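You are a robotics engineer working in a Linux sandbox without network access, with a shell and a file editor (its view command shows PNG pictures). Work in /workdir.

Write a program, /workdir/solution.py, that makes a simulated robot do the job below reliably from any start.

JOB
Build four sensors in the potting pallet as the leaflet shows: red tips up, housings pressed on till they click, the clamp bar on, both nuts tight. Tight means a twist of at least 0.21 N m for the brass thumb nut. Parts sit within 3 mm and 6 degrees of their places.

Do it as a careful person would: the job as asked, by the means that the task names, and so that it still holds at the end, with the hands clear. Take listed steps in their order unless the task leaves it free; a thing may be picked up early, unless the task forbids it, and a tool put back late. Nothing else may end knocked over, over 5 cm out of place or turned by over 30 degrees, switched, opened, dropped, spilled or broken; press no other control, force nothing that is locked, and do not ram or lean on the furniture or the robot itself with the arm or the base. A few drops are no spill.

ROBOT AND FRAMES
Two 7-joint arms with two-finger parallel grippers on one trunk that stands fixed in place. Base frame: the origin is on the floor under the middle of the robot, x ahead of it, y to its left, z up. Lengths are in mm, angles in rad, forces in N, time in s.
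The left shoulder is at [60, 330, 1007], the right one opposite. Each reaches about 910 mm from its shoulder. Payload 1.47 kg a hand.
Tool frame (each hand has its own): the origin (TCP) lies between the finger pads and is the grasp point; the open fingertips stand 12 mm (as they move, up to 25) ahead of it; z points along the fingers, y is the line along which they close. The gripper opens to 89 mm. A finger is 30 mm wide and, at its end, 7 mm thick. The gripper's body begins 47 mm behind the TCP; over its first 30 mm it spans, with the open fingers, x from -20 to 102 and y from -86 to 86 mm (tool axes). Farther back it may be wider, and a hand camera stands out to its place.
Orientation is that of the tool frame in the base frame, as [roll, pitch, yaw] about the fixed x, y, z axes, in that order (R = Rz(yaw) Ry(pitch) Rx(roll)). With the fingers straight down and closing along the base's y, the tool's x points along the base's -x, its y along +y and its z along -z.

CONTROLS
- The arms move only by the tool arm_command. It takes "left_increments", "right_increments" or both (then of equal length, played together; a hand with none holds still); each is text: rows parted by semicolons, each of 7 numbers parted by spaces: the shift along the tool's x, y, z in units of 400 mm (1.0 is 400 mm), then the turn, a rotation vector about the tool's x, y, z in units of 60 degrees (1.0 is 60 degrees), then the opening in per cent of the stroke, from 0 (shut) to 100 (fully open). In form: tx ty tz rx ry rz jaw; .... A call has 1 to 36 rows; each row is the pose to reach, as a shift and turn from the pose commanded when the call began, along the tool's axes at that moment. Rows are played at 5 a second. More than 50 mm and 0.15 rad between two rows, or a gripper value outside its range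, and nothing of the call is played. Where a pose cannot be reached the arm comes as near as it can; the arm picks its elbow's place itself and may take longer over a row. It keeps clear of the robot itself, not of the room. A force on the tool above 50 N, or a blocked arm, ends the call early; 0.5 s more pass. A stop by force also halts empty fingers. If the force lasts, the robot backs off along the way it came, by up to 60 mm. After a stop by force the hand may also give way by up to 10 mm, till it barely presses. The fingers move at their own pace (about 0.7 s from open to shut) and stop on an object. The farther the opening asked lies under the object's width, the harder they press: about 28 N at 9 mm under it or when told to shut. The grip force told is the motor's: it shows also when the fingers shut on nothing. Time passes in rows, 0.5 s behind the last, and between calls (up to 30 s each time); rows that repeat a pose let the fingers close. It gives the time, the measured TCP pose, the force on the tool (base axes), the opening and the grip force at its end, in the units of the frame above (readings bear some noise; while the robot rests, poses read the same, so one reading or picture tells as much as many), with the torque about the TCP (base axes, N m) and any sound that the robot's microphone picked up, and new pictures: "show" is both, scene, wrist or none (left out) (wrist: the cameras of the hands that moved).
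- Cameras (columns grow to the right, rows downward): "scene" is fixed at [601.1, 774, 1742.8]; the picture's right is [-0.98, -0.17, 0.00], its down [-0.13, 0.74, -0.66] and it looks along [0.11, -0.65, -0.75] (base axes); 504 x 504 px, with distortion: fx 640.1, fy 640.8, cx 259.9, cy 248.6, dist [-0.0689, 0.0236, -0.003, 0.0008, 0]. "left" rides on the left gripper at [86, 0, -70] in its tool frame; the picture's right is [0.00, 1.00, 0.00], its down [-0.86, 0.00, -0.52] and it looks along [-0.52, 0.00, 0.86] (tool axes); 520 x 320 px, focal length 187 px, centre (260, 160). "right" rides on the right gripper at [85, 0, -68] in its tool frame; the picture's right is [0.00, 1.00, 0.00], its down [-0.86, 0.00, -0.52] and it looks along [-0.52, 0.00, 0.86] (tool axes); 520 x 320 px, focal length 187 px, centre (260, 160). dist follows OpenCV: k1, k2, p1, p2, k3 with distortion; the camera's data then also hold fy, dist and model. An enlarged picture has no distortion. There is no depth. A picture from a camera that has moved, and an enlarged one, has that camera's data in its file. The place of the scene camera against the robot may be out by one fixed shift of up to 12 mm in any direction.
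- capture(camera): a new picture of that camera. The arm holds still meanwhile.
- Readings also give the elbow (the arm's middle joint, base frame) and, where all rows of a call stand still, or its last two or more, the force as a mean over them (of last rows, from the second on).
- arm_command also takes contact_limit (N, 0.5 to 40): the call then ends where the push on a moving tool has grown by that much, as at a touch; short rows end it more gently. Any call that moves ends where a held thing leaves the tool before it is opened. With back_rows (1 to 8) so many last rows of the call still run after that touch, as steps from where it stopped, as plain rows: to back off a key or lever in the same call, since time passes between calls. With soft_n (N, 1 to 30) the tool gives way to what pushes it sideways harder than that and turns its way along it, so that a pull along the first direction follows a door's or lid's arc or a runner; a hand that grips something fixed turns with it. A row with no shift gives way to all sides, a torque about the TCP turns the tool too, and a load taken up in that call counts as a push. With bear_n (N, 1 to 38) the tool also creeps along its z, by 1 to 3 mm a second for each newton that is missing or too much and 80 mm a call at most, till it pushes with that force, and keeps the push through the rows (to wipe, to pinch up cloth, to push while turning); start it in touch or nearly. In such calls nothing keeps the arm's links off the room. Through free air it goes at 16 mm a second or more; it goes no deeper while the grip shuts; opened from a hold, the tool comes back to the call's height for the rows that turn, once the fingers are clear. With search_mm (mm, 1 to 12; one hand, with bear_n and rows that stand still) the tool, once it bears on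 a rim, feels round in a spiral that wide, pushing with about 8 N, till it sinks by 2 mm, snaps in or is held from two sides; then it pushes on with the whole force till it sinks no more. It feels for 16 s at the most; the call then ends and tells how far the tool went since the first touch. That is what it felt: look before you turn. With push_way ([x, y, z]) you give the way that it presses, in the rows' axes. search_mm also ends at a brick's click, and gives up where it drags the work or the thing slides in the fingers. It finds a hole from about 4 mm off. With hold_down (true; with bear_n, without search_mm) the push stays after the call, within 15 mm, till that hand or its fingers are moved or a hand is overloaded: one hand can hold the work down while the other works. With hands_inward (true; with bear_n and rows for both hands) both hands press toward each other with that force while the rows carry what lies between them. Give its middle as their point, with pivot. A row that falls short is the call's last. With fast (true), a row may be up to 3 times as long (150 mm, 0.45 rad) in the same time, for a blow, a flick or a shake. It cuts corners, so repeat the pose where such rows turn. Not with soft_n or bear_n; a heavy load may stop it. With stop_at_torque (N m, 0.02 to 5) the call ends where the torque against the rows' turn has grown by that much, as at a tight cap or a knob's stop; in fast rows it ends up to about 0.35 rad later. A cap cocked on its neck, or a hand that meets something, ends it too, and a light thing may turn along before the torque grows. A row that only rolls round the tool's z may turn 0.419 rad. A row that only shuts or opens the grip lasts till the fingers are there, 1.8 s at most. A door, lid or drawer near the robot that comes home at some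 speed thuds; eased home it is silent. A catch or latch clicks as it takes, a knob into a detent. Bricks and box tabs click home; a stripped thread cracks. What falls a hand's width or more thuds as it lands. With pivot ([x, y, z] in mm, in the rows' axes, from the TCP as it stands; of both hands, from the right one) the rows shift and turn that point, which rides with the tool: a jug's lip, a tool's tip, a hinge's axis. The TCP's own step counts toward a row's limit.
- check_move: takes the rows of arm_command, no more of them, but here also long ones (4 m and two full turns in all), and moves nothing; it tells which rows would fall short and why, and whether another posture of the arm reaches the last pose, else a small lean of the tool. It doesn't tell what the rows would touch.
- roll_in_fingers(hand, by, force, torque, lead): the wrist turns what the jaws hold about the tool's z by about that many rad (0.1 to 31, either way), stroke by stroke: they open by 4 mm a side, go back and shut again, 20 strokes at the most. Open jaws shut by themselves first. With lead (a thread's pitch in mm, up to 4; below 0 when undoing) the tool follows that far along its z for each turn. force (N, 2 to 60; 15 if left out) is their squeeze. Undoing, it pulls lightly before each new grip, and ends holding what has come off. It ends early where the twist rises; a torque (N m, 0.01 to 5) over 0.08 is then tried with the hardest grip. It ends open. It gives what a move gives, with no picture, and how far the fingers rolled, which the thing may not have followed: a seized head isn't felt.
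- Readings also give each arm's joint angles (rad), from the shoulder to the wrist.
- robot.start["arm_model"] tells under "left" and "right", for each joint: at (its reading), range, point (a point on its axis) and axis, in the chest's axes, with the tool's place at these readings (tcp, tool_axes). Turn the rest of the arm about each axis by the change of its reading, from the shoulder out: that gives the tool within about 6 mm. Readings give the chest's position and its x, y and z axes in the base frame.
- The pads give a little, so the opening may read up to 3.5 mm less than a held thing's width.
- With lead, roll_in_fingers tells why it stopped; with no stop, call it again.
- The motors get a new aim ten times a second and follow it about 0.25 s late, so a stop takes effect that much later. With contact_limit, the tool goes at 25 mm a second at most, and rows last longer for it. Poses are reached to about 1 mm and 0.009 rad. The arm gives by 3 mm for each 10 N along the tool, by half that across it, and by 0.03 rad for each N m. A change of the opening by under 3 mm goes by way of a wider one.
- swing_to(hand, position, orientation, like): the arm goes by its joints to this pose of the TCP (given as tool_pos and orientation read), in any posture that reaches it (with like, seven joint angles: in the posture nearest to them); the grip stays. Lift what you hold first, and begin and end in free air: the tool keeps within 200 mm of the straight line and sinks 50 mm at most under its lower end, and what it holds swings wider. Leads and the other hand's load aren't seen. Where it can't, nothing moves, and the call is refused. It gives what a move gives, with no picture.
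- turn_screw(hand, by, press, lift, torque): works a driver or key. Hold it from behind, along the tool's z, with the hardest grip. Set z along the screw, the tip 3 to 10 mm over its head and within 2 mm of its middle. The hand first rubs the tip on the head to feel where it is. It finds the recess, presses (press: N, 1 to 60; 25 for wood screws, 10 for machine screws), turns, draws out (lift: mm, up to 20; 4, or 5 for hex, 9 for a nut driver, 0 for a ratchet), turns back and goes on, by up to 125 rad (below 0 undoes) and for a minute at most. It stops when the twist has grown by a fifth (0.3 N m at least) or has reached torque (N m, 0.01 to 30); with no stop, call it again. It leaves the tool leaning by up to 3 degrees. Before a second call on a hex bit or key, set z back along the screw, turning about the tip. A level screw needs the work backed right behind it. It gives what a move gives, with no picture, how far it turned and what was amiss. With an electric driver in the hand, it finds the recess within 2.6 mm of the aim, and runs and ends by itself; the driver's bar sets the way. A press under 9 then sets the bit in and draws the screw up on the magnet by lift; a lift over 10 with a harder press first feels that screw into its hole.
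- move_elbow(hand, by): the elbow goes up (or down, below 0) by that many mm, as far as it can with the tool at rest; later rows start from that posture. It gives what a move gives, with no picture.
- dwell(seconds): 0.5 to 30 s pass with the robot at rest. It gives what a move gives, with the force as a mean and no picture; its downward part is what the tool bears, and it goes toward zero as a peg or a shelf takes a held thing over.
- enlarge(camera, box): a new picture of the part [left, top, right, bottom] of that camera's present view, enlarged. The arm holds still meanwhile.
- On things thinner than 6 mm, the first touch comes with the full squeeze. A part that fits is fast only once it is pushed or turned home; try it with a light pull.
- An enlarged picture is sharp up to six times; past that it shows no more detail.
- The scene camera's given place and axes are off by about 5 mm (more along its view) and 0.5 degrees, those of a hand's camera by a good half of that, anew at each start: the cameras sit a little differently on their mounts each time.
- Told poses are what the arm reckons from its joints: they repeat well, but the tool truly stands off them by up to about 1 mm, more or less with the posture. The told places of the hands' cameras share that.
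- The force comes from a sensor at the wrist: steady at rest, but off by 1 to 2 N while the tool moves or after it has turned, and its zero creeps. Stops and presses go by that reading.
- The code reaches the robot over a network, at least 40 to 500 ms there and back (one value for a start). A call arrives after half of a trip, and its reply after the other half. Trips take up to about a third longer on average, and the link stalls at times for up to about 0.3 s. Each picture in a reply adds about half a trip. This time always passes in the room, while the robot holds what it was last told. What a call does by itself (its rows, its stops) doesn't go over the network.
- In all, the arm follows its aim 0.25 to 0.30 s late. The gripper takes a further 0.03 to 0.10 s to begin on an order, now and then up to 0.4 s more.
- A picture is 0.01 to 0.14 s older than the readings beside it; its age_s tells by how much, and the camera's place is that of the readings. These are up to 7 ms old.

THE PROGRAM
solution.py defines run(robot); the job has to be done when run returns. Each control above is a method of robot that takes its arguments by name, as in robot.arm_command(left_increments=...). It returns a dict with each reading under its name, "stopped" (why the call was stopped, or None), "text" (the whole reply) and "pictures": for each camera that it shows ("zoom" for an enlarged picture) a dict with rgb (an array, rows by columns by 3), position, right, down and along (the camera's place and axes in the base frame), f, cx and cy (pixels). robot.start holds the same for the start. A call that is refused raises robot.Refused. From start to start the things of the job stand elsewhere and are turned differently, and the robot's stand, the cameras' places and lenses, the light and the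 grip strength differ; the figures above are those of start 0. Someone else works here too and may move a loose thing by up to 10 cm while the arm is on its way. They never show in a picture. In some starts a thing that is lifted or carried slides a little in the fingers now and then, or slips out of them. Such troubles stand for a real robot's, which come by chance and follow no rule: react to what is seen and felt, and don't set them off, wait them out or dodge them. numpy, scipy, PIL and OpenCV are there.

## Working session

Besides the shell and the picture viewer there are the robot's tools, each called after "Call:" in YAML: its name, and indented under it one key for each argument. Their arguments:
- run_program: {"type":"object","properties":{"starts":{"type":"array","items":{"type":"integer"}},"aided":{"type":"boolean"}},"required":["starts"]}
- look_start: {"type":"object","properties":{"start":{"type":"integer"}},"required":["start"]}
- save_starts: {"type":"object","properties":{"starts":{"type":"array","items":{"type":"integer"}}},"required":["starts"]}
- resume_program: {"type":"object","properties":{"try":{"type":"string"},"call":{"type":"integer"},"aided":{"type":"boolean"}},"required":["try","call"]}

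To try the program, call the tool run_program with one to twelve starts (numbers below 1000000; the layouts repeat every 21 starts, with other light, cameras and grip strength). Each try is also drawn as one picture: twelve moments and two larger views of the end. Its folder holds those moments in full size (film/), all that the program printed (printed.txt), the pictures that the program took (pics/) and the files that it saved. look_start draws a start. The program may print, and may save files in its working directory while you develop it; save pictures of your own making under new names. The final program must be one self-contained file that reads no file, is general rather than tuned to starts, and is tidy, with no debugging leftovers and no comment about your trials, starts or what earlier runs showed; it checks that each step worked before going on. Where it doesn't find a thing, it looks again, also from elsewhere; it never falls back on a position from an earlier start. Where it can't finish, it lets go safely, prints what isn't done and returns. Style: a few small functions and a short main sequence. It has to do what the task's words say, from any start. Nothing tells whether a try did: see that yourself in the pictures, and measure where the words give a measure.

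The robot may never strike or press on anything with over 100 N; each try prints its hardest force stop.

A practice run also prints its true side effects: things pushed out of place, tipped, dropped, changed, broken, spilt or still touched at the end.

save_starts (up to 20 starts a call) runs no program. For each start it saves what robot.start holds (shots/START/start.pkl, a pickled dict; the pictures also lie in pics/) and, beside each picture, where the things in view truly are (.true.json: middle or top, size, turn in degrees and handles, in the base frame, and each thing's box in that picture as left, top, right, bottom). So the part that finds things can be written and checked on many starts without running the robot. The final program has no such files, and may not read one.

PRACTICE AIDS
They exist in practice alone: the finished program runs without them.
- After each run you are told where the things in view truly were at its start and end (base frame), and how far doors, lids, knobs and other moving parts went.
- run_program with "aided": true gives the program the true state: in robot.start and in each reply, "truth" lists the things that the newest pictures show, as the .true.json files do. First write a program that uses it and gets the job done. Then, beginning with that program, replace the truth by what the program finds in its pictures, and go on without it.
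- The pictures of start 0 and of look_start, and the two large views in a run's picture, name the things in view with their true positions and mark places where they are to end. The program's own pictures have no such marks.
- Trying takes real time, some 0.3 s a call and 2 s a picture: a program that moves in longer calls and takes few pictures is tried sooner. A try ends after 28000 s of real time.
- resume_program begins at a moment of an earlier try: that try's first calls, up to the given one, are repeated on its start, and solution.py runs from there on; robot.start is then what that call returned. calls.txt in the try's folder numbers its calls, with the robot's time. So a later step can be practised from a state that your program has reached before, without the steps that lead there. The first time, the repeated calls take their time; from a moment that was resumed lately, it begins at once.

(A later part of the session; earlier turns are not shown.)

View /tmp/m.png

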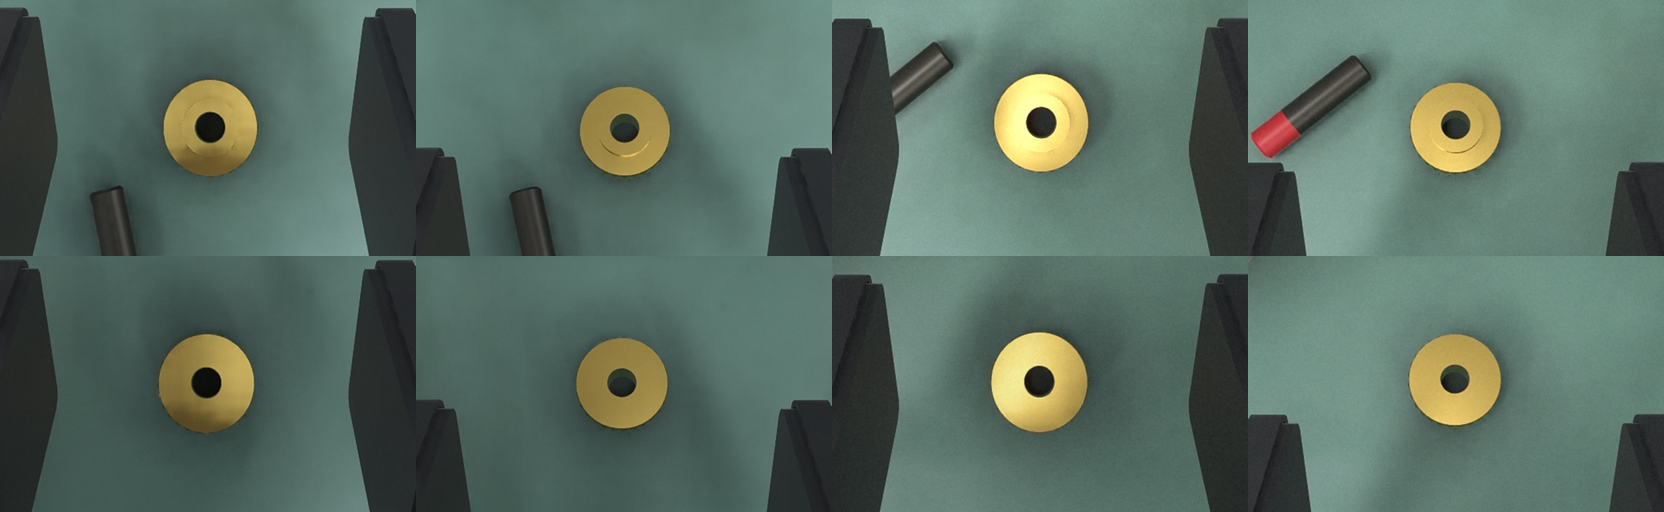

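```bash
cd /workdir && ls && wc -l main.py dev.py && cat dev.sh
```

```text
__pycache__
a1.py
a2.py
a3.py
base.py
clear.py
clear2.py
clear3.py
clear4.py
dev.py
dev.sh
dips.py
e1.py
e2.py
e3.py
e4.py
e5.py
e6.py
fake.py
geo.py
kin.py
layouts.pkl
main.py
main_ik.py
main_v1.py
main_v2.py
main_v3.py
main_v4.py
mk.sh
mont.py
off.py
ov.py
pics
reach.py
runs
rv.py
shots
solution.py
start0
sumlog.py
t1.py
t10.py
t11.py
t12.py
t2.py
t3.py
t4.py
t5.py
t6.py
t7.py
t8.py
t9.py
tab.py
vis0.py
 1064 main.py
   48 dev.py
 1112 total
#!/bin/bash
cd /workdir; cat main.py dev.py $1 > solution.py; python3 -m py_compile solution.py
```

```bash
cd /workdir && sed -n 1,420p main.py
```

```text
"""Loads the potting pallet: feet, cores, coils, housings, clamp bar, thumb nuts.

Lengths are in mm in the base frame. The work lies beyond the reach of an upright hand, so the
hands lean 45 degrees outward. The lower corner of the fingers (the "tip") then grips a part, and
the hand's camera looks straight down on it.
"""
from collections import namedtuple

import cv2
import numpy as np
from scipy.optimize import least_squares
from scipy.spatial.transform import Rotation

UP = np.array([0.0, 0.0, 1.0])
rad = np.radians

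# The hand, in tool axes.
TIP = np.array([-14.8, 0.0, 24.8])
CAMERA_AT = np.array([86.0, 0.0, -70.0])
CAMERA_AXES = Rotation.from_euler("xyz", [-31.13, 0, 90], degrees=True).as_matrix()
SHOULDER = np.array([60.0, 330.0, 1007.0])
POSTURE = [0.5, 0.0, 1.9, 0.0, 0.2, 0.0]
PARK = np.array([560.0, 330.0, 970.0])
LEAN = rad(45)

# The bench and the pallet; places on the pallet count along it, to the left.
BENCH = 740.0
DECK = BENCH + 20
CLEAR = BENCH + 135
NESTS = (66.0, 22.0, -22.0, -66.0)
STUDS = (108.0, -108.0)
MARKS = [(along, across) for along in NESTS for across in (28.0, -28.0)]
MARK_SIZE = np.array([24.0, 9.0])

# rings: circles on the top face; face: radius at which that face shows its colour;
# depth: how far the tip reaches below the top; tray: height that the part stands on;
# seat: height of its foot when built in; entry: height of its foot where it begins to go in;
# plain: how well its top shows from afar; home: the side on which it is looked for first.
Part = namedtuple("Part", "name width height rings face depth tray seat entry plain home")
FOOT = Part("foot", 26, 20, (5.15, 6.1, 9.7, 10.4), 8.0, 13.0, BENCH + 22, DECK - 6, DECK, 0.42, 285)
CORE = Part("core", 10, 40, (4.25, 5.0), 2.5, 19.0, BENCH + 5, DECK + 2, DECK + 14, 0.55, 285)
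COIL = Part("coil", 19, 22, (5.4, 6.1, 9.5), 7.7, 17.0, BENCH + 8, DECK + 14, DECK + 42, 0.65, -285)
HOUSING = Part("housing", 26, 51, (6.3, 7.4, 8.0), 9.5, 30.0, BENCH + 8, DECK + 9, DECK + 42, 0.42, -285)
NUT = Part("nut", 28, 12, (3.6, 14.0), 9.0, 10.0, BENCH, DECK + 63, DECK + 69, 0.65, 0)
KINDS = [(FOOT, "grey"), (CORE, "red"), (NUT, "brass")]
KINDS += [(part, colour) for part in (COIL, HOUSING) for colour in ("yellow", "blue")]
GROUNDS = (BENCH, BENCH + 8, BENCH + 22)
AREAS = ((680, 285), (610, 0), (680, -285))
PLAY = 6.0
PITCH = 1.25
TIGHT = 0.21

# The clamp bar, and the height of its top when it is on.
BAR_SIZE = np.array([240.0, 30.0])
BAR_THICKNESS = 8.0
BAR_ON = DECK + 55
STUD_TOP = DECK + 69


class Trouble(Exception):
    """A step could not be done."""


def note(*words):
    pass


def heading(angle):
    return np.array([np.cos(angle), np.sin(angle), 0.0])


def level(point, height):
    return np.array([point[0], point[1], height])


def leaning(azimuth, lean=LEAN):
    """Tool axes for fingers that lean toward the azimuth and close level, the camera on top."""
    z = heading(azimuth) * np.sin(lean) - UP * np.cos(lean)
    y = heading(azimuth - np.pi / 2)
    return np.column_stack([np.cross(y, z), y, z])


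def turned(rotvec):
    return Rotation.from_rotvec(rotvec).as_matrix()


class Frame(namedtuple("Frame", "middle azimuth slope", defaults=[0.0])):
    """An oblong thing; the azimuth points across it, away from the robot; it rises to the left."""

    def way(self):
        return heading(self.azimuth + np.pi / 2) + UP * self.slope

    def at(self, along, across=0.0):
        return self.middle + along * self.way() + across * heading(self.azimuth)

    def raised(self, height, across=0.0):
        return Frame(level(self.at(0.0, across), height), self.azimuth)

    def changed(self, x):
        x = np.pad(x, (0, 5 - len(x)))
        return Frame(self.middle + x[[0, 1, 3]], self.azimuth + x[2] / 100, self.slope + x[4] / 100)


# ---------------------------------------------------------------- seeing

class View:
    """A picture from a hand's camera, placed by the tool's pose and the camera's mount."""

    def __init__(self, picture, tcp, axes, mount):
        self.picture, self.tcp, self.axes = picture, tcp, axes
        self.centre = np.array([picture["cx"], picture["cy"]])
        self.eye = tcp + axes @ (CAMERA_AT + mount[:3])
        self.turn = axes @ CAMERA_AXES @ turned(mount[3:] / 100)

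    def pixel(self, points):
        rays = (points - self.eye) @ self.turn
        return self.centre + self.picture["f"] * rays[..., :2] / rays[..., 2:]

    def point(self, pixel, height):
        ray = self.turn @ np.append((pixel - self.centre) / self.picture["f"], 1.0)
        return self.eye + ray * (height - self.eye[2]) / ray[2]

    def align(self, seen, true):
        """Moves the camera so that a frame seen in one place lies in another."""
        spin = turned(UP * (true.azimuth - seen.azimuth))
        self.eye, self.turn = true.middle + spin @ (self.eye - seen.middle), spin @ self.turn

    def plan(self, frame, half, step):
        """The level patch round a frame as seen from above, and the place of each of its cells."""
        along, across = (np.arange(-round(h / step), round(h / step) + 1) * step for h in half)
        places = frame.at(along[None, :, None], across[:, None, None])
        pixels = (self.pixel(places) - 0.5).astype(np.float32)
        image = cv2.remap(self.picture["rgb"].astype(np.float32), pixels, None, cv2.INTER_LINEAR,
                          borderValue=(np.nan,) * 3)
        return image, places


def tint(image, colour):
    """How strongly each pixel shows a colour: about 0 for grey, 0.3 and more for the colour."""
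    red, green, blue = np.moveaxis(np.nan_to_num(image), -1, 0)
    yellow, glare = np.minimum(red - blue, 1.5 * (green - blue)), 3 * np.maximum(red - 200, 0)
    strength = {"yellow": yellow, "brass": yellow + glare, "blue": blue - red, "green": 4 * (green - red),
                "red": red - np.maximum(2 * green - blue, blue)}[colour]
    return strength / (red + green + blue + 20)


def ring_kernel(radii, step, width):
    reach = int((max(radii) + 2 * width) / step) + 1
    y, x = np.mgrid[-reach:reach + 1, -reach:reach + 1] * step
    rings = [np.exp(-0.5 * ((np.hypot(x, y) - radius) / width) ** 2) for radius in radii]
    return sum(ring / ring.sum() for ring in rings) / len(rings), np.arctan2(y, x)


def roundness(image, radii, step):
    """For each cell, how much of the circles with these radii round it is edge (0 to 1)."""
    smooth = cv2.GaussianBlur(np.log(image + 20), (0, 0), 1.0)
    gy, gx = (np.nan_to_num(g) for g in np.gradient(smooth, axis=(0, 1)))
    cosine, sine = (gx * gx - gy * gy).mean(-1), (2 * gx * gy).mean(-1)
    slope = np.hypot(cosine, sine) ** 0.5 + 1e-6
    weight = 1 / (slope * (slope + 0.04))
    ring, angle = ring_kernel(radii, step, max(step, 0.2))
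    return (cv2.filter2D(cosine * weight, -1, ring * np.cos(2 * angle))
            + cv2.filter2D(sine * weight, -1, ring * np.sin(2 * angle)))


def likeness(view, part, colour, centre, half, step):
    """For each place round a centre, how well the top of this part shows there."""
    margin = round((max(*part.rings, part.face) + 2) / step)
    image, places = view.plan(Frame(centre, 0.0), (half + margin * step,) * 2, step)
    face = ring_kernel([part.face], step, 0.5)[0]
    if colour == "grey":
        coloured = np.max([tint(image, c) for c in ("yellow", "blue", "red")], axis=0) > 0.16
        share = 1 - cv2.filter2D(coloured.astype(np.float32), -1, ring_kernel([2, part.face], step, 1)[0])
    else:
        share = cv2.filter2D((tint(image, colour) > (0.08 if part is CORE else 0.16)).astype(np.float32), -1, face)
    inner = np.s_[margin:-margin, margin:-margin]
    return (roundness(image, part.rings, step) * np.clip(4 * share - 2.4, 0, 1))[inner], places[inner]


def peak(scores, places):
    """The best score and its place, finer than a cell."""
    row, column = np.unravel_index(np.argmax(scores), scores.shape)
    near = np.s_[max(row - 2, 0):row + 3, max(column - 2, 0):column + 3]
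    weight = np.clip(scores[near] - 0.85 * scores[row, column], 0, None) + 1e-9
    return scores[row, column], np.tensordot(weight, places[near], 2) / weight.sum()


def find_top(view, part, colour, guess, half, heights):
    """The score and the place of a part's top near a guess, at the best of these heights."""
    _, rough = peak(*likeness(view, part, colour, guess, half, 0.4))
    pixel = view.pixel(rough)
    found = [peak(*likeness(view, part, colour, view.point(pixel, z), 1.5, 0.15)) for z in heights]
    return max(found, key=lambda item: item[0])


def find_pallet(view):
    """The pallet's rough frame from its eight coloured marks, or None."""
    best, frame = 0.08, None
    for azimuth in rad(np.arange(-45, 46, 2.5)):
        image, places = view.plan(Frame(np.array([720.0, 0.0, DECK]), azimuth), (280, 220), 2.0)
        marked = cv2.blur(np.maximum(tint(image, "yellow"), tint(image, "blue")), (11, 3))
        marked -= np.maximum(np.roll(marked, 5, 0), np.roll(marked, -5, 0))
        votes = np.sort([np.roll(marked, (-int(b / 2), -int(a / 2)), (0, 1)) for a, b in MARKS], axis=0)
        score, place = peak(votes[1:5].mean(0), places)
        if score > best:
            best, frame = score, Frame(place, azimuth)
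    return frame


def find_marks(view, pallet):
    """The marks that show whole: {(along, across): (place, colour)}."""
    marks, sizes, step = {}, {}, 0.25
    for mark in MARKS:
        image, places = view.plan(Frame(pallet.at(*mark), pallet.azimuth), (21, 13), step)
        image = cv2.GaussianBlur(np.nan_to_num(image), (0, 0), 1.0)
        middle = tuple(n // 2 for n in image.shape[:2])
        colour = max(("yellow", "blue"), key=lambda c: tint(image, c)[middle])
        if tint(image, colour)[middle] < 0.12:
            continue
        strength = (image[..., 0] - image[..., 2]) * (1 if colour == "yellow" else -1)
        patch = strength > (strength[middle] + np.median(strength)) / 2
        labels = cv2.connectedComponents(patch.astype(np.uint8))[1]
        cells = np.argwhere(labels == labels[middle])
        size = np.sqrt(12 * np.abs(np.linalg.eigvalsh(np.cov(cells.T * step, bias=True))))[::-1]
        if np.abs(size - MARK_SIZE).max() < 3 and len(cells) * step ** 2 > 0.98 * size.prod():
            marks[mark], sizes[mark] = (places[tuple(cells.T)].mean(0), colour), size
    usual = np.median([*sizes.values(), MARK_SIZE - 0.5], axis=0)
    return {mark: marks[mark] for mark in marks if np.abs(sizes[mark] - usual).max() < 0.7}


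def fit_frame(frame, sightings, freedoms):
    """The frame that best puts each (view, spot on it, pixel), and the worst miss.

    With 3 freedoms it stays at its height; with 5 it may also rise and slope."""
    def misses(x):
        places = [frame.changed(x).at(*spot) for _, spot, _ in sightings]
        return np.ravel([(view.point(pixel, place[2]) - place)[:2]
                         for (view, _, pixel), place in zip(sightings, places)])

    fit = least_squares(lambda x: np.append(misses(x), 0.02 * x), np.zeros(freedoms), loss="soft_l1", f_scale=0.2)
    return frame.changed(fit.x), np.abs(misses(fit.x)).max()


def locate_pallet(view, guess):
    """The pallet's exact frame and the colours of its marks, or None."""
    marks = find_marks(view, guess)
    if len(marks) < 3:
        found = find_pallet(view) or guess
        marks = find_marks(view, found)
        if len({across for _, across in marks}) < 2 and np.linalg.norm(found.middle - guess.middle) > 20:
            return None  # one row of marks alone may be either row
        guess = found
    if len(marks) < 3 or np.ptp([along for along, _ in marks]) < 80:
        return None
    pallet, miss = fit_frame(guess, [(view, mark, view.pixel(marks[mark][0])) for mark in marks], 3)
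    note("pallet", len(marks), pallet.middle, np.degrees(pallet.azimuth), miss)
    return (pallet, {mark[0]: colour for mark, (_, colour) in marks.items()}) if miss < 1.0 else None


def find_bar(view):
    """The rough frame of the red bar, or None."""
    for height in (DECK, DECK + 30, BAR_ON + 5):
        image, places = view.plan(Frame(np.array([780.0, 0.0, height]), 0.0), (360, 250), 1.5)
        count, labels = cv2.connectedComponents((tint(image, "red") > 0.22).astype(np.uint8))
        for label in range(1, count):
            middle, size, angle = cv2.minAreaRect(places[labels == label][:, :2].astype(np.float32))
            if np.all(np.abs(sorted(size, reverse=True) - BAR_SIZE) < [25, 15]):
                azimuth = (angle + (90 if size[0] > size[1] else 0) + 90) % 180 - 90
                return Frame(level(middle, height), rad(azimuth))
    return None


def find_holes(view, bar):
    """What shows through the bar's holes: its middle lies half way down each hole."""
    image, places = view.plan(bar, (150, 40), 0.25)
    red = cv2.GaussianBlur(tint(image, "red"), (0, 0), 1.5) > 0.26
    count, labels, stats, _ = cv2.connectedComponentsWithStats((~red).astype(np.uint8))
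    for label in range(1, count):
        if 20 < stats[label, cv2.CC_STAT_AREA] * 0.25 ** 2 < 290:
            place = places[labels == label].mean(0)
            along = min(NESTS + STUDS, key=lambda along: np.linalg.norm(bar.at(along) - place))
            if np.linalg.norm(bar.at(along) - place) < 18:
                yield view, (along, 0.0), view.pixel(place)


def locate_bar(views, guess):
    """The exact frame of the bar's top, or None."""
    middle = guess._replace(middle=guess.middle - UP * BAR_THICKNESS / 2)
    sightings = [sighting for view in views for sighting in find_holes(view, middle)]
    if len({spot for _, spot, _ in sightings}) < 3:
        return None
    middle, miss = fit_frame(middle, sightings, 5)
    note("bar", len(sightings), middle.middle + UP * 4, np.degrees(middle.azimuth), np.degrees(middle.slope), miss)
    return middle._replace(middle=middle.middle + UP * BAR_THICKNESS / 2) if miss < 2.5 else None


def shows_bar_on(view, pallet):
    """Whether the bar's far edge runs where it does when the bar lies on the housings."""
    image, _ = view.plan(Frame(level(pallet.at(0, 15), BAR_ON), pallet.azimuth), (100, 6), 0.25)
    widths = (tint(image, "red") > 0.26).sum(0) * 0.25 - 6
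    note("bar edge", [round(float(np.median(part)), 1) for part in np.array_split(widths, 4)])
    return all(abs(np.median(part) + 1) < 2.5 for part in np.array_split(widths, 4))


# ---------------------------------------------------------------- moving

def clearance(tip, axes, jaw, points):
    """How far a hand stays from the nearest of these points; below 0 it strikes one."""
    pad = jaw / 2
    blocks = np.array([[(-15, pad, 7), (15, pad + 7, 25)], [(-15, pad, -28), (15, pad + 12, 7)],
                       [(-12, pad, -47), (12, 58 + pad / 2, -28)], [(-20, 0, -90), (20, 50, -47)],
                       [(-54, 0, -128), (40, 30, -82)], [(-40, 0, -250), (40, 40, -88)]])
    local = (points - tip) @ axes + TIP
    local[:, 1] = np.abs(local[:, 1])
    gaps = np.maximum(blocks[:, :1] - local, local - blocks[:, 1:])
    return (np.linalg.norm(np.maximum(gaps, 0), axis=-1) + np.minimum(gaps.max(-1), 0)).min()


def rim(centre, radius):
    return [centre + radius * heading(angle) for angle in rad(np.arange(0, 360, 15))]


def edges(part, top):
    return rim(top, part.rings[-1]) + rim(top - UP * (12 if part is HOUSING else 6), part.width / 2)


def blend(start, goal, share):
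    """The pose that lies a share of the way from one pose to another."""
    turn = Rotation.from_matrix(goal[1] @ start[1].T).as_rotvec()
    return start[0] + (goal[0] - start[0]) * share, turned(turn * share) @ start[1]


def play(tracks, **options):
    """Plays {hand: poses} together; tells whether they ran to their end."""
    hands = list(tracks)
    for first in range(0, len(tracks[hands[0]]), 36):
        batches = {hand: tracks[hand][first:first + 36] for hand in hands}
        rows = {hand.name + "_increments": hand.rows(batches[hand]) for hand in hands}
        reply = hands[0].robot.arm_command(**rows, **options)
        if not all([hand.follow(batches[hand], reply) for hand in hands]):
            return False
    return True


def shift(hands, ways, step, **options):
    """Shifts hands together, each by its own way."""
    count = int(np.linalg.norm(ways, axis=1).max() / step) + 1
    shares = [*np.arange(1, count + 1) / count, 1.0]
    return play({hand: [(hand.aim + way * share, hand.aim_axes) for share in shares]
                 for hand, way in zip(hands, ways)}, **options)


class Hand:
    """One arm. Poses are the place of the finger tip and the tool's axes."""

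    def __init__(self, robot, name):
        self.robot, self.name = robot, name
        self.side = 1 if name == "left" else -1
        self.shoulder = SHOULDER * [1, self.side, 1]
        self.lens = {key: robot.start["pictures"][name][key] for key in ("f", "cx", "cy")}
        self.mount = np.zeros(6)
        self.snapped = self.parked = False
        self.read(robot.start)
        self.aim, self.aim_axes, self.jaw = self.tip, self.axes, 89.0
        self.source = None

    def read(self, reply):
        self.tcp = np.array(reply[self.name + "_tool_pos"], float)
        self.axes = Rotation.from_euler("xyz", reply[self.name + "_orientation"]).as_matrix()
        self.tip = self.tcp + self.axes @ TIP
        self.force = np.array(reply[self.name + "_ft_force"], float)
        self.torque = np.array(reply[self.name + "_wrist_torque"], float)
        self.joints = np.array(reply[self.name + "_joint angles"], float)  # DEV
        self.opening = reply[self.name + "_opening"]
        self.squeeze = reply[self.name + "_finger_force"]  # DEV
        self.parked = False
        self.snapped |= any(line.startswith("heard") and ("snap" in line or "click" in line)
                            for line in reply.get("text", "").splitlines())

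    def bearing(self, point):
        return np.arctan2(point[1] - self.shoulder[1], point[0] - self.shoulder[0])

    def reaches(self, tip, axes):
        """Whether the wrist then lies within the stretched arm's length from the shoulder."""
        way = tip - axes @ (TIP + [0, 0, 247]) - self.shoulder
        ahead = way @ axes[:, 2]
        return np.hypot(np.sqrt(way @ way - ahead ** 2) - 76, ahead) < 646.5

    def rows(self, poses):
        lines = []
        for tip, axes in poses:
            way = self.aim_axes.T @ (tip - axes @ TIP - self.aim) + TIP
            turn = Rotation.from_matrix(self.aim_axes.T @ axes).as_rotvec()
            numbers = [*way / 400, *turn / rad(60), min(self.jaw / 0.89, 100)]
            lines.append(" ".join(f"{n:.6f}" for n in numbers))
        return "; ".join(lines)

    def follow(self, poses, reply):
        """Takes up a reply, keeping track of the commanded pose; tells whether the poses were reached."""
        self.read(reply)
        if reply["stopped"] and "on the row's line" in reply["text"]:
            way = poses[-1][0] - self.aim
            self.aim = self.aim + way * ((self.tip - self.aim) @ way) / max(way @ way, 1e-6)
        elif reply["stopped"]:
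            self.aim, self.aim_axes = self.tip, self.axes
        else:
            self.aim, self.aim_axes = poses[-1]
        if np.linalg.norm(self.tip - self.aim) > 3 + np.linalg.norm(self.force):
            note("NOTE fell short", self.name, self.tip - self.aim, self.force, self.joints)
            self.aim, self.aim_axes = self.tip, self.axes
            return False
        return not reply["stopped"]

    def move(self, tip, axes=None, step=30.0, **options):
        """Goes straight to a pose; tells whether it got there."""
        start, goal = (self.aim, self.aim_axes), (tip, self.aim_axes if axes is None else axes)
        angle = Rotation.from_matrix(goal[1] @ start[1].T).magnitude()
        count = int(max(np.linalg.norm(tip - self.aim) / step, angle / 0.1)) + 1
        return play({self: [blend(start, goal, share) for share in [*np.arange(1, count + 1) / count, 1.0]]}, **options)
```

```bash
cd /workdir && sed -n 420,760p main.py
```

```text
    def swing(self, tip, axes):
        """Goes by the joints into a plain posture; from any other posture the hand may sag on the way."""
        try:
            self.read(self.robot.swing_to(hand=self.name, position=(tip - axes @ TIP).tolist(),
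                                          orientation=Rotation.from_matrix(axes).as_euler("xyz").tolist(),
                                          like=[self.bearing(tip), *POSTURE]))
            self.aim, self.aim_axes = tip, axes
        except self.robot.Refused:
            note("NOTE refused", self.joints)
            self.move(tip, axes)

    def face(self, axes):
        if np.abs(axes - self.aim_axes).max() > 0.002:
            self.move(self.aim, axes)

    def travel(self, tip, axes):
        """Goes through free air with the arm in one upright plane, which keeps its height, and turns on arrival."""
        self.rise()
        self.face(leaning(self.bearing(self.aim), np.arccos(-self.aim_axes[2, 2])))
        self.swing(tip, leaning(self.bearing(tip), np.arccos(-axes[2, 2])))
        self.face(axes)

    def set_jaw(self, width):
        self.jaw = width
        play({self: [(self.aim, self.aim_axes)] * 2})

    def holds(self, part):
        return abs(self.opening - part.width + 0.7) < 2.5

    def release(self):
        """Stops pressing, lets go and rises."""
        self.move(level(self.aim, self.tip[2]), step=5)
        self.set_jaw(max(self.jaw, self.opening + PLAY))
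        self.rise()

    def rise(self):
        if self.aim[2] < CLEAR - 1:
            self.move(level(self.aim, CLEAR), step=15)

    def park(self):
        if not self.parked:
            self.travel(PARK * [1, self.side, 1], leaning(0.0, rad(30)))
            self.parked = True

    def look(self, point, zoom):
        """An enlarged picture round a point."""
        size = np.array([520, 320])
        pixel = View(self.lens, self.tcp, self.axes, self.mount).pixel(point)
        half = size / zoom / 2
        pixel = np.clip(pixel, half, size - half)
        box = [int(round(n)) for n in (*(pixel - half), *(pixel + half))]
        picture = self.robot.enlarge(camera=self.name, box=box)["pictures"]["zoom"]
        return View(picture, self.tcp, self.axes, self.mount)

    def look_from(self, point, azimuth, lean, distance, zoom):
        """Goes to where the camera faces a point from a distance, and looks."""
        axes = leaning(azimuth, lean)
        self.travel(point - axes @ (CAMERA_AXES[:, 2] * distance + CAMERA_AT - TIP), axes)
        self.set_jaw(89)
        return self.look(point, zoom)


# ---------------------------------------------------------------- the pallet

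def search_pallet(hand):
    for x, y, azimuth in ((700, 20, 20), (730, 70, 0), (660, -50, 35)):
        spot = np.array([x, y * hand.side, DECK])
        pallet = find_pallet(hand.look_from(spot, -rad(azimuth) * hand.side, rad(30), 330, 1.7))
        if pallet:
            return pallet
    raise Trouble("the pallet was not found")


def calibrate(hand):
    """Finds how the camera sits on the hand from views of the pallet's marks; gives the pallet."""
    for _ in range(3):
        pallet, sightings = search_pallet(hand), []
        for azimuth, lean, distance in ((25, 30, 250), (-15, 45, 240), (60, 45, 240), (25, 60, 260), (20, 25, 320)):
            view = hand.look_from(pallet.middle, -rad(azimuth) * hand.side, rad(lean), distance, distance / 115)
            marks = find_marks(view, find_pallet(view) or pallet)
            if len(marks) >= 4:
                sightings.append((view, {mark: view.pixel(place) for mark, (place, _) in marks.items()}))

        def misses(x):
            frame, out = pallet.changed(x[6:]), [0.15 * x[9:], 0.015 * x[:3], 0.12 * x[3:6]]
            for seen, pixels in sightings:
                view = View(seen.picture, seen.tcp, seen.axes, x[:6])
                off = np.array([view.point(pixels[mark], frame.middle[2]) - frame.at(*mark) for mark in pixels])
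                out.append((off - 0.88 * off.mean(0))[:, :2].ravel())  # each pose of the arm has its own error
            return np.concatenate(out)

        fit = least_squares(misses, np.zeros(10), loss="soft_l1", f_scale=0.3)
        note("calibrated", hand.name, [len(s[1]) for s in sightings], fit.x, fit.fun.std())
        if len(sightings) >= 4 and fit.fun.std() < 0.25:
            hand.mount = fit.x[:6]
            hand.park()
            return pallet.changed(fit.x[6:9])
    raise Trouble(f"the {hand.name} camera could not be calibrated")


class Station:
    """The two hands and what is known of the pallet."""

    def __init__(self, robot):
        self.hands = self.left, self.right = Hand(robot, "left"), Hand(robot, "right")
        self.pallet, self.colours = None, {}
        self.seen, self.misses, self.built = {}, [], []

    def park(self):
        for hand in self.hands:
            hand.park()

    def only(self, hand):
        """Gets the other hand out of this one's way."""
        self.hands[hand is self.left].park()
        hand.rise()
        return hand

    def hand_for(self, point):
        return self.only(self.left if point[1] >= 0 else self.right)

    def is_built_in(self, top):
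        return any(np.linalg.norm((self.pallet.at(along) - top)[:2]) < 12 for along in NESTS + STUDS)

    def see_pallet(self, view):
        found = locate_pallet(view, self.pallet)
        if not found or any(self.colours.get(along, colour) != colour for along, colour in found[1].items()):
            return False
        self.pallet = found[0]
        self.colours.update(found[1])
        return True

    def track_pallet(self, hand, along, azimuth=None):
        """Looks at the pallet from before a place on it, whatever the hand holds."""
        hand.rise()
        for back, height in ((100, CLEAR), (70, CLEAR), (120, CLEAR + 50), (0, CLEAR + 90)):
            tip = level(self.pallet.at(along / 2, -back), height)
            go = hand.move if np.linalg.norm(tip - hand.aim) < 110 else hand.travel
            go(tip, leaning(hand.bearing(tip) if azimuth is None else azimuth))
            if self.see_pallet(hand.look(self.pallet.middle, 2.4 if height == CLEAR else 1.6)):
                return
        raise Trouble("the pallet's marks could not be seen")

    def uprights(self, without=None):
        """Points on the edges of what stands on the pallet."""
        rims = [rim(level(self.pallet.at(along), z), radius)
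                for along in STUDS for z, radius in ((STUD_TOP, 4), (BAR_ON - 4, 6), (BAR_ON - 8, 8))]
        rims += [edges(part, level(self.pallet.at(along), part.seat + part.height))
                 for part, along in self.built if along != without]
        return np.vstack(rims)

    def outline(self):
        """Points on the pallet's deck and on what stands there."""
        deck = [self.pallet.at(along, across) for along in range(-125, 126, 5) for across in range(-40, 41, 10)]
        return np.vstack([deck, self.uprights()])


# ---------------------------------------------------------------- the clamp bar

def search_bar(station):
    """Looks for the bar with each hand in turn."""
    for x, y in ((830, 0), (790, 90), (790, -90), (700, 0)):
        views = []
        for hand in station.hands:
            views.append(hand.look_from(np.array([x, y, DECK]), -rad(15) * hand.side, rad(42), 300, 1.7))
            station.see_pallet(views[-1])
            hand.park()
        rough = find_bar(views[0]) or find_bar(views[1])
        bar = rough and locate_bar(views, rough)
        if bar:
            return bar.raised(DECK) if max(abs(bar.at(along)[2] - DECK) for along in STUDS) < 4 else bar
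    raise Trouble("the clamp bar was not found")


def pinch_pose(hand, bar, obstacles):
    """The clearest pose in which shut fingers slant under the bar's end, or None."""
    end = bar.at(120 * hand.side)
    outward = bar.way() * hand.side
    options = []
    for roll in rad([10, 15, 20, 25] if end[2] > BENCH + 16 else [0]):
        for lean in rad(np.arange(14, 48)):
            axes = turned(-heading(bar.azimuth) * roll * hand.side) @ leaning(bar.azimuth, lean)
            back = min(3 / np.tan(lean) - 3 * np.tan(lean), 11)
            tip = end + outward * (7 / np.cos(roll) - 8 * np.tan(roll)) - heading(bar.azimuth) * back
            tip[2] = max(end[2] - 16, BENCH + 1.2)
            if all(hand.reaches(tip + outward * gap + UP * z, axes) for gap in (-6, 7) for z in (0, 110)):
                room = min(clearance(tip + outward * gap, axes, 0, obstacles) for gap in (0, 7))
                options.append((min(room, 12) - 20 * abs(roll - rad(15)) - 10 * abs(lean - rad(30)), room, tip, axes))
    if options: note("pinch", hand.name, *max(options, key=lambda option: option[0])[1:3], np.degrees(Rotation.from_matrix(max(options, key=lambda option: option[0])[3]).as_euler("xyz")))
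    return max(options, key=lambda option: option[0])[2:] if options else None


def pinch_bar(hands, bar, poses):
    """Takes the bar between the shut fingers of both hands; tells whether they press on it."""
    inward = np.array([-bar.way() * hand.side for hand in hands])
    for hand, (tip, axes), way in zip(hands, poses, inward):
        hand.set_jaw(0)
        hand.swing(level(tip - way * 7, CLEAR + 50) - heading(bar.azimuth) * 50, axes)
        hand.move(level(tip - way * 7, tip[2] + 100))
    if not shift(hands, [-UP * 100] * 2, 5, contact_limit=5):
        return False
    zeros = np.array([hand.force for hand in hands])
    shift(hands, inward * 9, 3)
    for _ in range(8):
        pushes = ((zeros - [hand.force for hand in hands]) * inward).sum(1)
        note("pushes", pushes, *[hand.tip - hand.aim for hand in hands])
        if pushes.min() > 7:
            return True
        shift(hands, inward * 1.5, 1.5)
    return False


def grip_bar(station, bar):
    """Takes the bar across its width with one hand that leans along it; gives that hand, or None."""
    tip = bar.middle - UP * min(BAR_THICKNESS + 3, bar.middle[2] - BENCH - 1)
    for lean in rad([45, 50, 55, 60]):
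        for hand, other in (station.hands, station.hands[::-1]):
            axes = leaning(bar.azimuth - hand.side * np.pi / 2, lean)
            if all(hand.reaches(tip + heading(hand.bearing(tip)) * 12 + UP * z, axes) for z in (0, 120)):
                hand.travel(level(tip, CLEAR), axes)
                hand.set_jaw(BAR_SIZE[1] + 16)
                if not hand.move(tip, step=5, contact_limit=5):
                    return None
                hand.set_jaw(0)
                note("bar gripped", hand.opening, np.degrees(lean), hand.joints)
                if abs(hand.opening - BAR_SIZE[1]) > 3:
                    return None
                watch = level(station.pallet.at(70 * other.side, -25), BAR_ON)
                other.look_from(watch, other.bearing(watch), rad(45), 260, 1.7)
                return hand
    raise Trouble("the clamp bar lies out of reach")


def carry(hands, start, goal, step=20.0):
    """Moves the hands as one, so that the frame which they hold goes to the goal."""
    turn, way = np.cross(start.way(), goal.way()), goal.middle - start.middle
    turn *= np.arctan2(np.linalg.norm(turn), start.way() @ goal.way()) / (np.linalg.norm(turn) + 1e-12)
    count = int(max(np.linalg.norm(way) / step, np.linalg.norm(turn) / 0.04)) + 1
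    play({hand: [(start.middle + way * share + turned(turn * share) @ (hand.aim - start.middle),
                  turned(turn * share) @ hand.aim_axes) for share in [*np.arange(1, count + 1) / count, 1.0]]
          for hand in hands})
    return goal


def stir(hands, drop, radius, rows):
    """Lowers the hands together while they go round in small circles."""
    shares = np.arange(1, rows + 1) / rows
    ways = [heading(share * rows * np.pi / 3) * radius * np.sin(share * np.pi) - UP * drop * share for share in shares]
    play({hand: [(hand.aim + way, hand.aim_axes) for way in ways + ways[-1:]] for hand in hands})


def thread_bar(station, hands, bar):
    """Brings the held bar down over the studs and the housings; tells whether it is on."""
    for _ in range(3):
        bar = carry(hands, bar, bar.raised(STUD_TOP + 30))
        bar = carry(hands, bar, station.pallet.raised(STUD_TOP + 30, -50))
        views = [hand.look(level(station.pallet.at(40 * hand.side, -28), DECK + 55), 1.7) for hand in station.hands]
        for view, pallet in [(view, station.pallet) for view in views if station.see_pallet(view)]:
            view.align(pallet, station.pallet)
        bar = locate_bar(views, bar)
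        if not bar:
            return False
        bar = carry(hands, bar, station.pallet.raised(STUD_TOP + 30))
        bar = carry(hands, bar, station.pallet.raised(STUD_TOP + 11), 5)
        note("above", *[x for hand in hands for x in (hand.tip - hand.aim, hand.force)])
        stir(hands, 9, 0.8, 18)
        note("stirred", *[x for hand in hands for x in (hand.tip - hand.aim, hand.force)])
        bar = station.pallet.raised(STUD_TOP + 2)
        bar = locate_bar([hand.look(bar.at(50 * hand.side), 2.2) for hand in station.hands], bar)
        if not bar:
            return False
        if max(bar.at(along)[2] for along in STUDS) < STUD_TOP + 5.5:
            stir(hands, bar.middle[2] - BAR_ON + 1, 0.4, 12)
            note("down", *[x for hand in hands for x in (hand.tip - hand.aim, hand.force)])
            return True
    return False


def bar_is_on(station, hand):
    view = hand.look_from(level(station.pallet.middle, BAR_ON), station.pallet.azimuth, rad(62), 290, 1.9)
    hand.park()
    return station.see_pallet(view) and shows_bar_on(view, station.pallet)


def fit_bar(station):
    hands = station.hands
    for _ in range(4):
        station.park()
        bar = search_bar(station)
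        poses = [pinch_pose(hand, bar, station.outline()) for hand in hands]
        if all(poses):
            if pinch_bar(hands, bar, poses):
                thread_bar(station, hands, bar)
            shift(hands, [(hand.tip - hand.aim) * [1, 1, 0] + station.pallet.way() * hand.side * 7 for hand in hands], 2)
            shift(hands, [UP * max(CLEAR + 50 - hand.aim[2], 0) for hand in hands], 15)
        else:
            holder = grip_bar(station, bar)
            if holder:
                thread_bar(station, [holder], bar)
            for hand in hands:
                hand.release()
        station.park()
        if bar_is_on(station, station.left):
            return
    raise Trouble("the clamp bar did not go on")


# ---------------------------------------------------------------- round parts

Loose = namedtuple("Loose", "score part colour top")


def loose_parts(views, centre):
    """The standing parts whose tops all these views agree on, the plainest first."""
    found = []
    for part, colour in KINDS:
        for ground in sorted({part.tray, *GROUNDS}):
            maps = [likeness(view, part, colour, level(centre, ground + part.height), 200, 0.6) for view in views]
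            scores = np.min([cv2.dilate(score, np.ones((3, 3))) for score, _ in maps], axis=0) / part.plain
            scores *= 1.0 if ground == part.tray else 0.78
            while scores.max() > 0.5:
                score, top = peak(scores, maps[0][1])
                found.append(Loose(score, part, colour, top))
                scores[np.linalg.norm(maps[0][1] - top, axis=-1) < 9] = 0
    parts = []
    for item in sorted(found, key=lambda item: -item.score):
        if all(np.linalg.norm((item.top - other.top)[:2]) > 12 for other in parts):
            parts.append(item)
    return parts


def survey(station, area):
    """Looks at an area of the bench from its left and its right, and lists the parts in it."""
    centre = level(area, DECK)
    hand, views = station.hand_for(centre), []
    hand.set_jaw(89)
    for side in (-45, 45):
        eye = centre + [10, side, 330]
        axes = leaning(hand.bearing(eye), rad(25))
        hand.travel(eye - axes @ (CAMERA_AT - TIP), axes)
```

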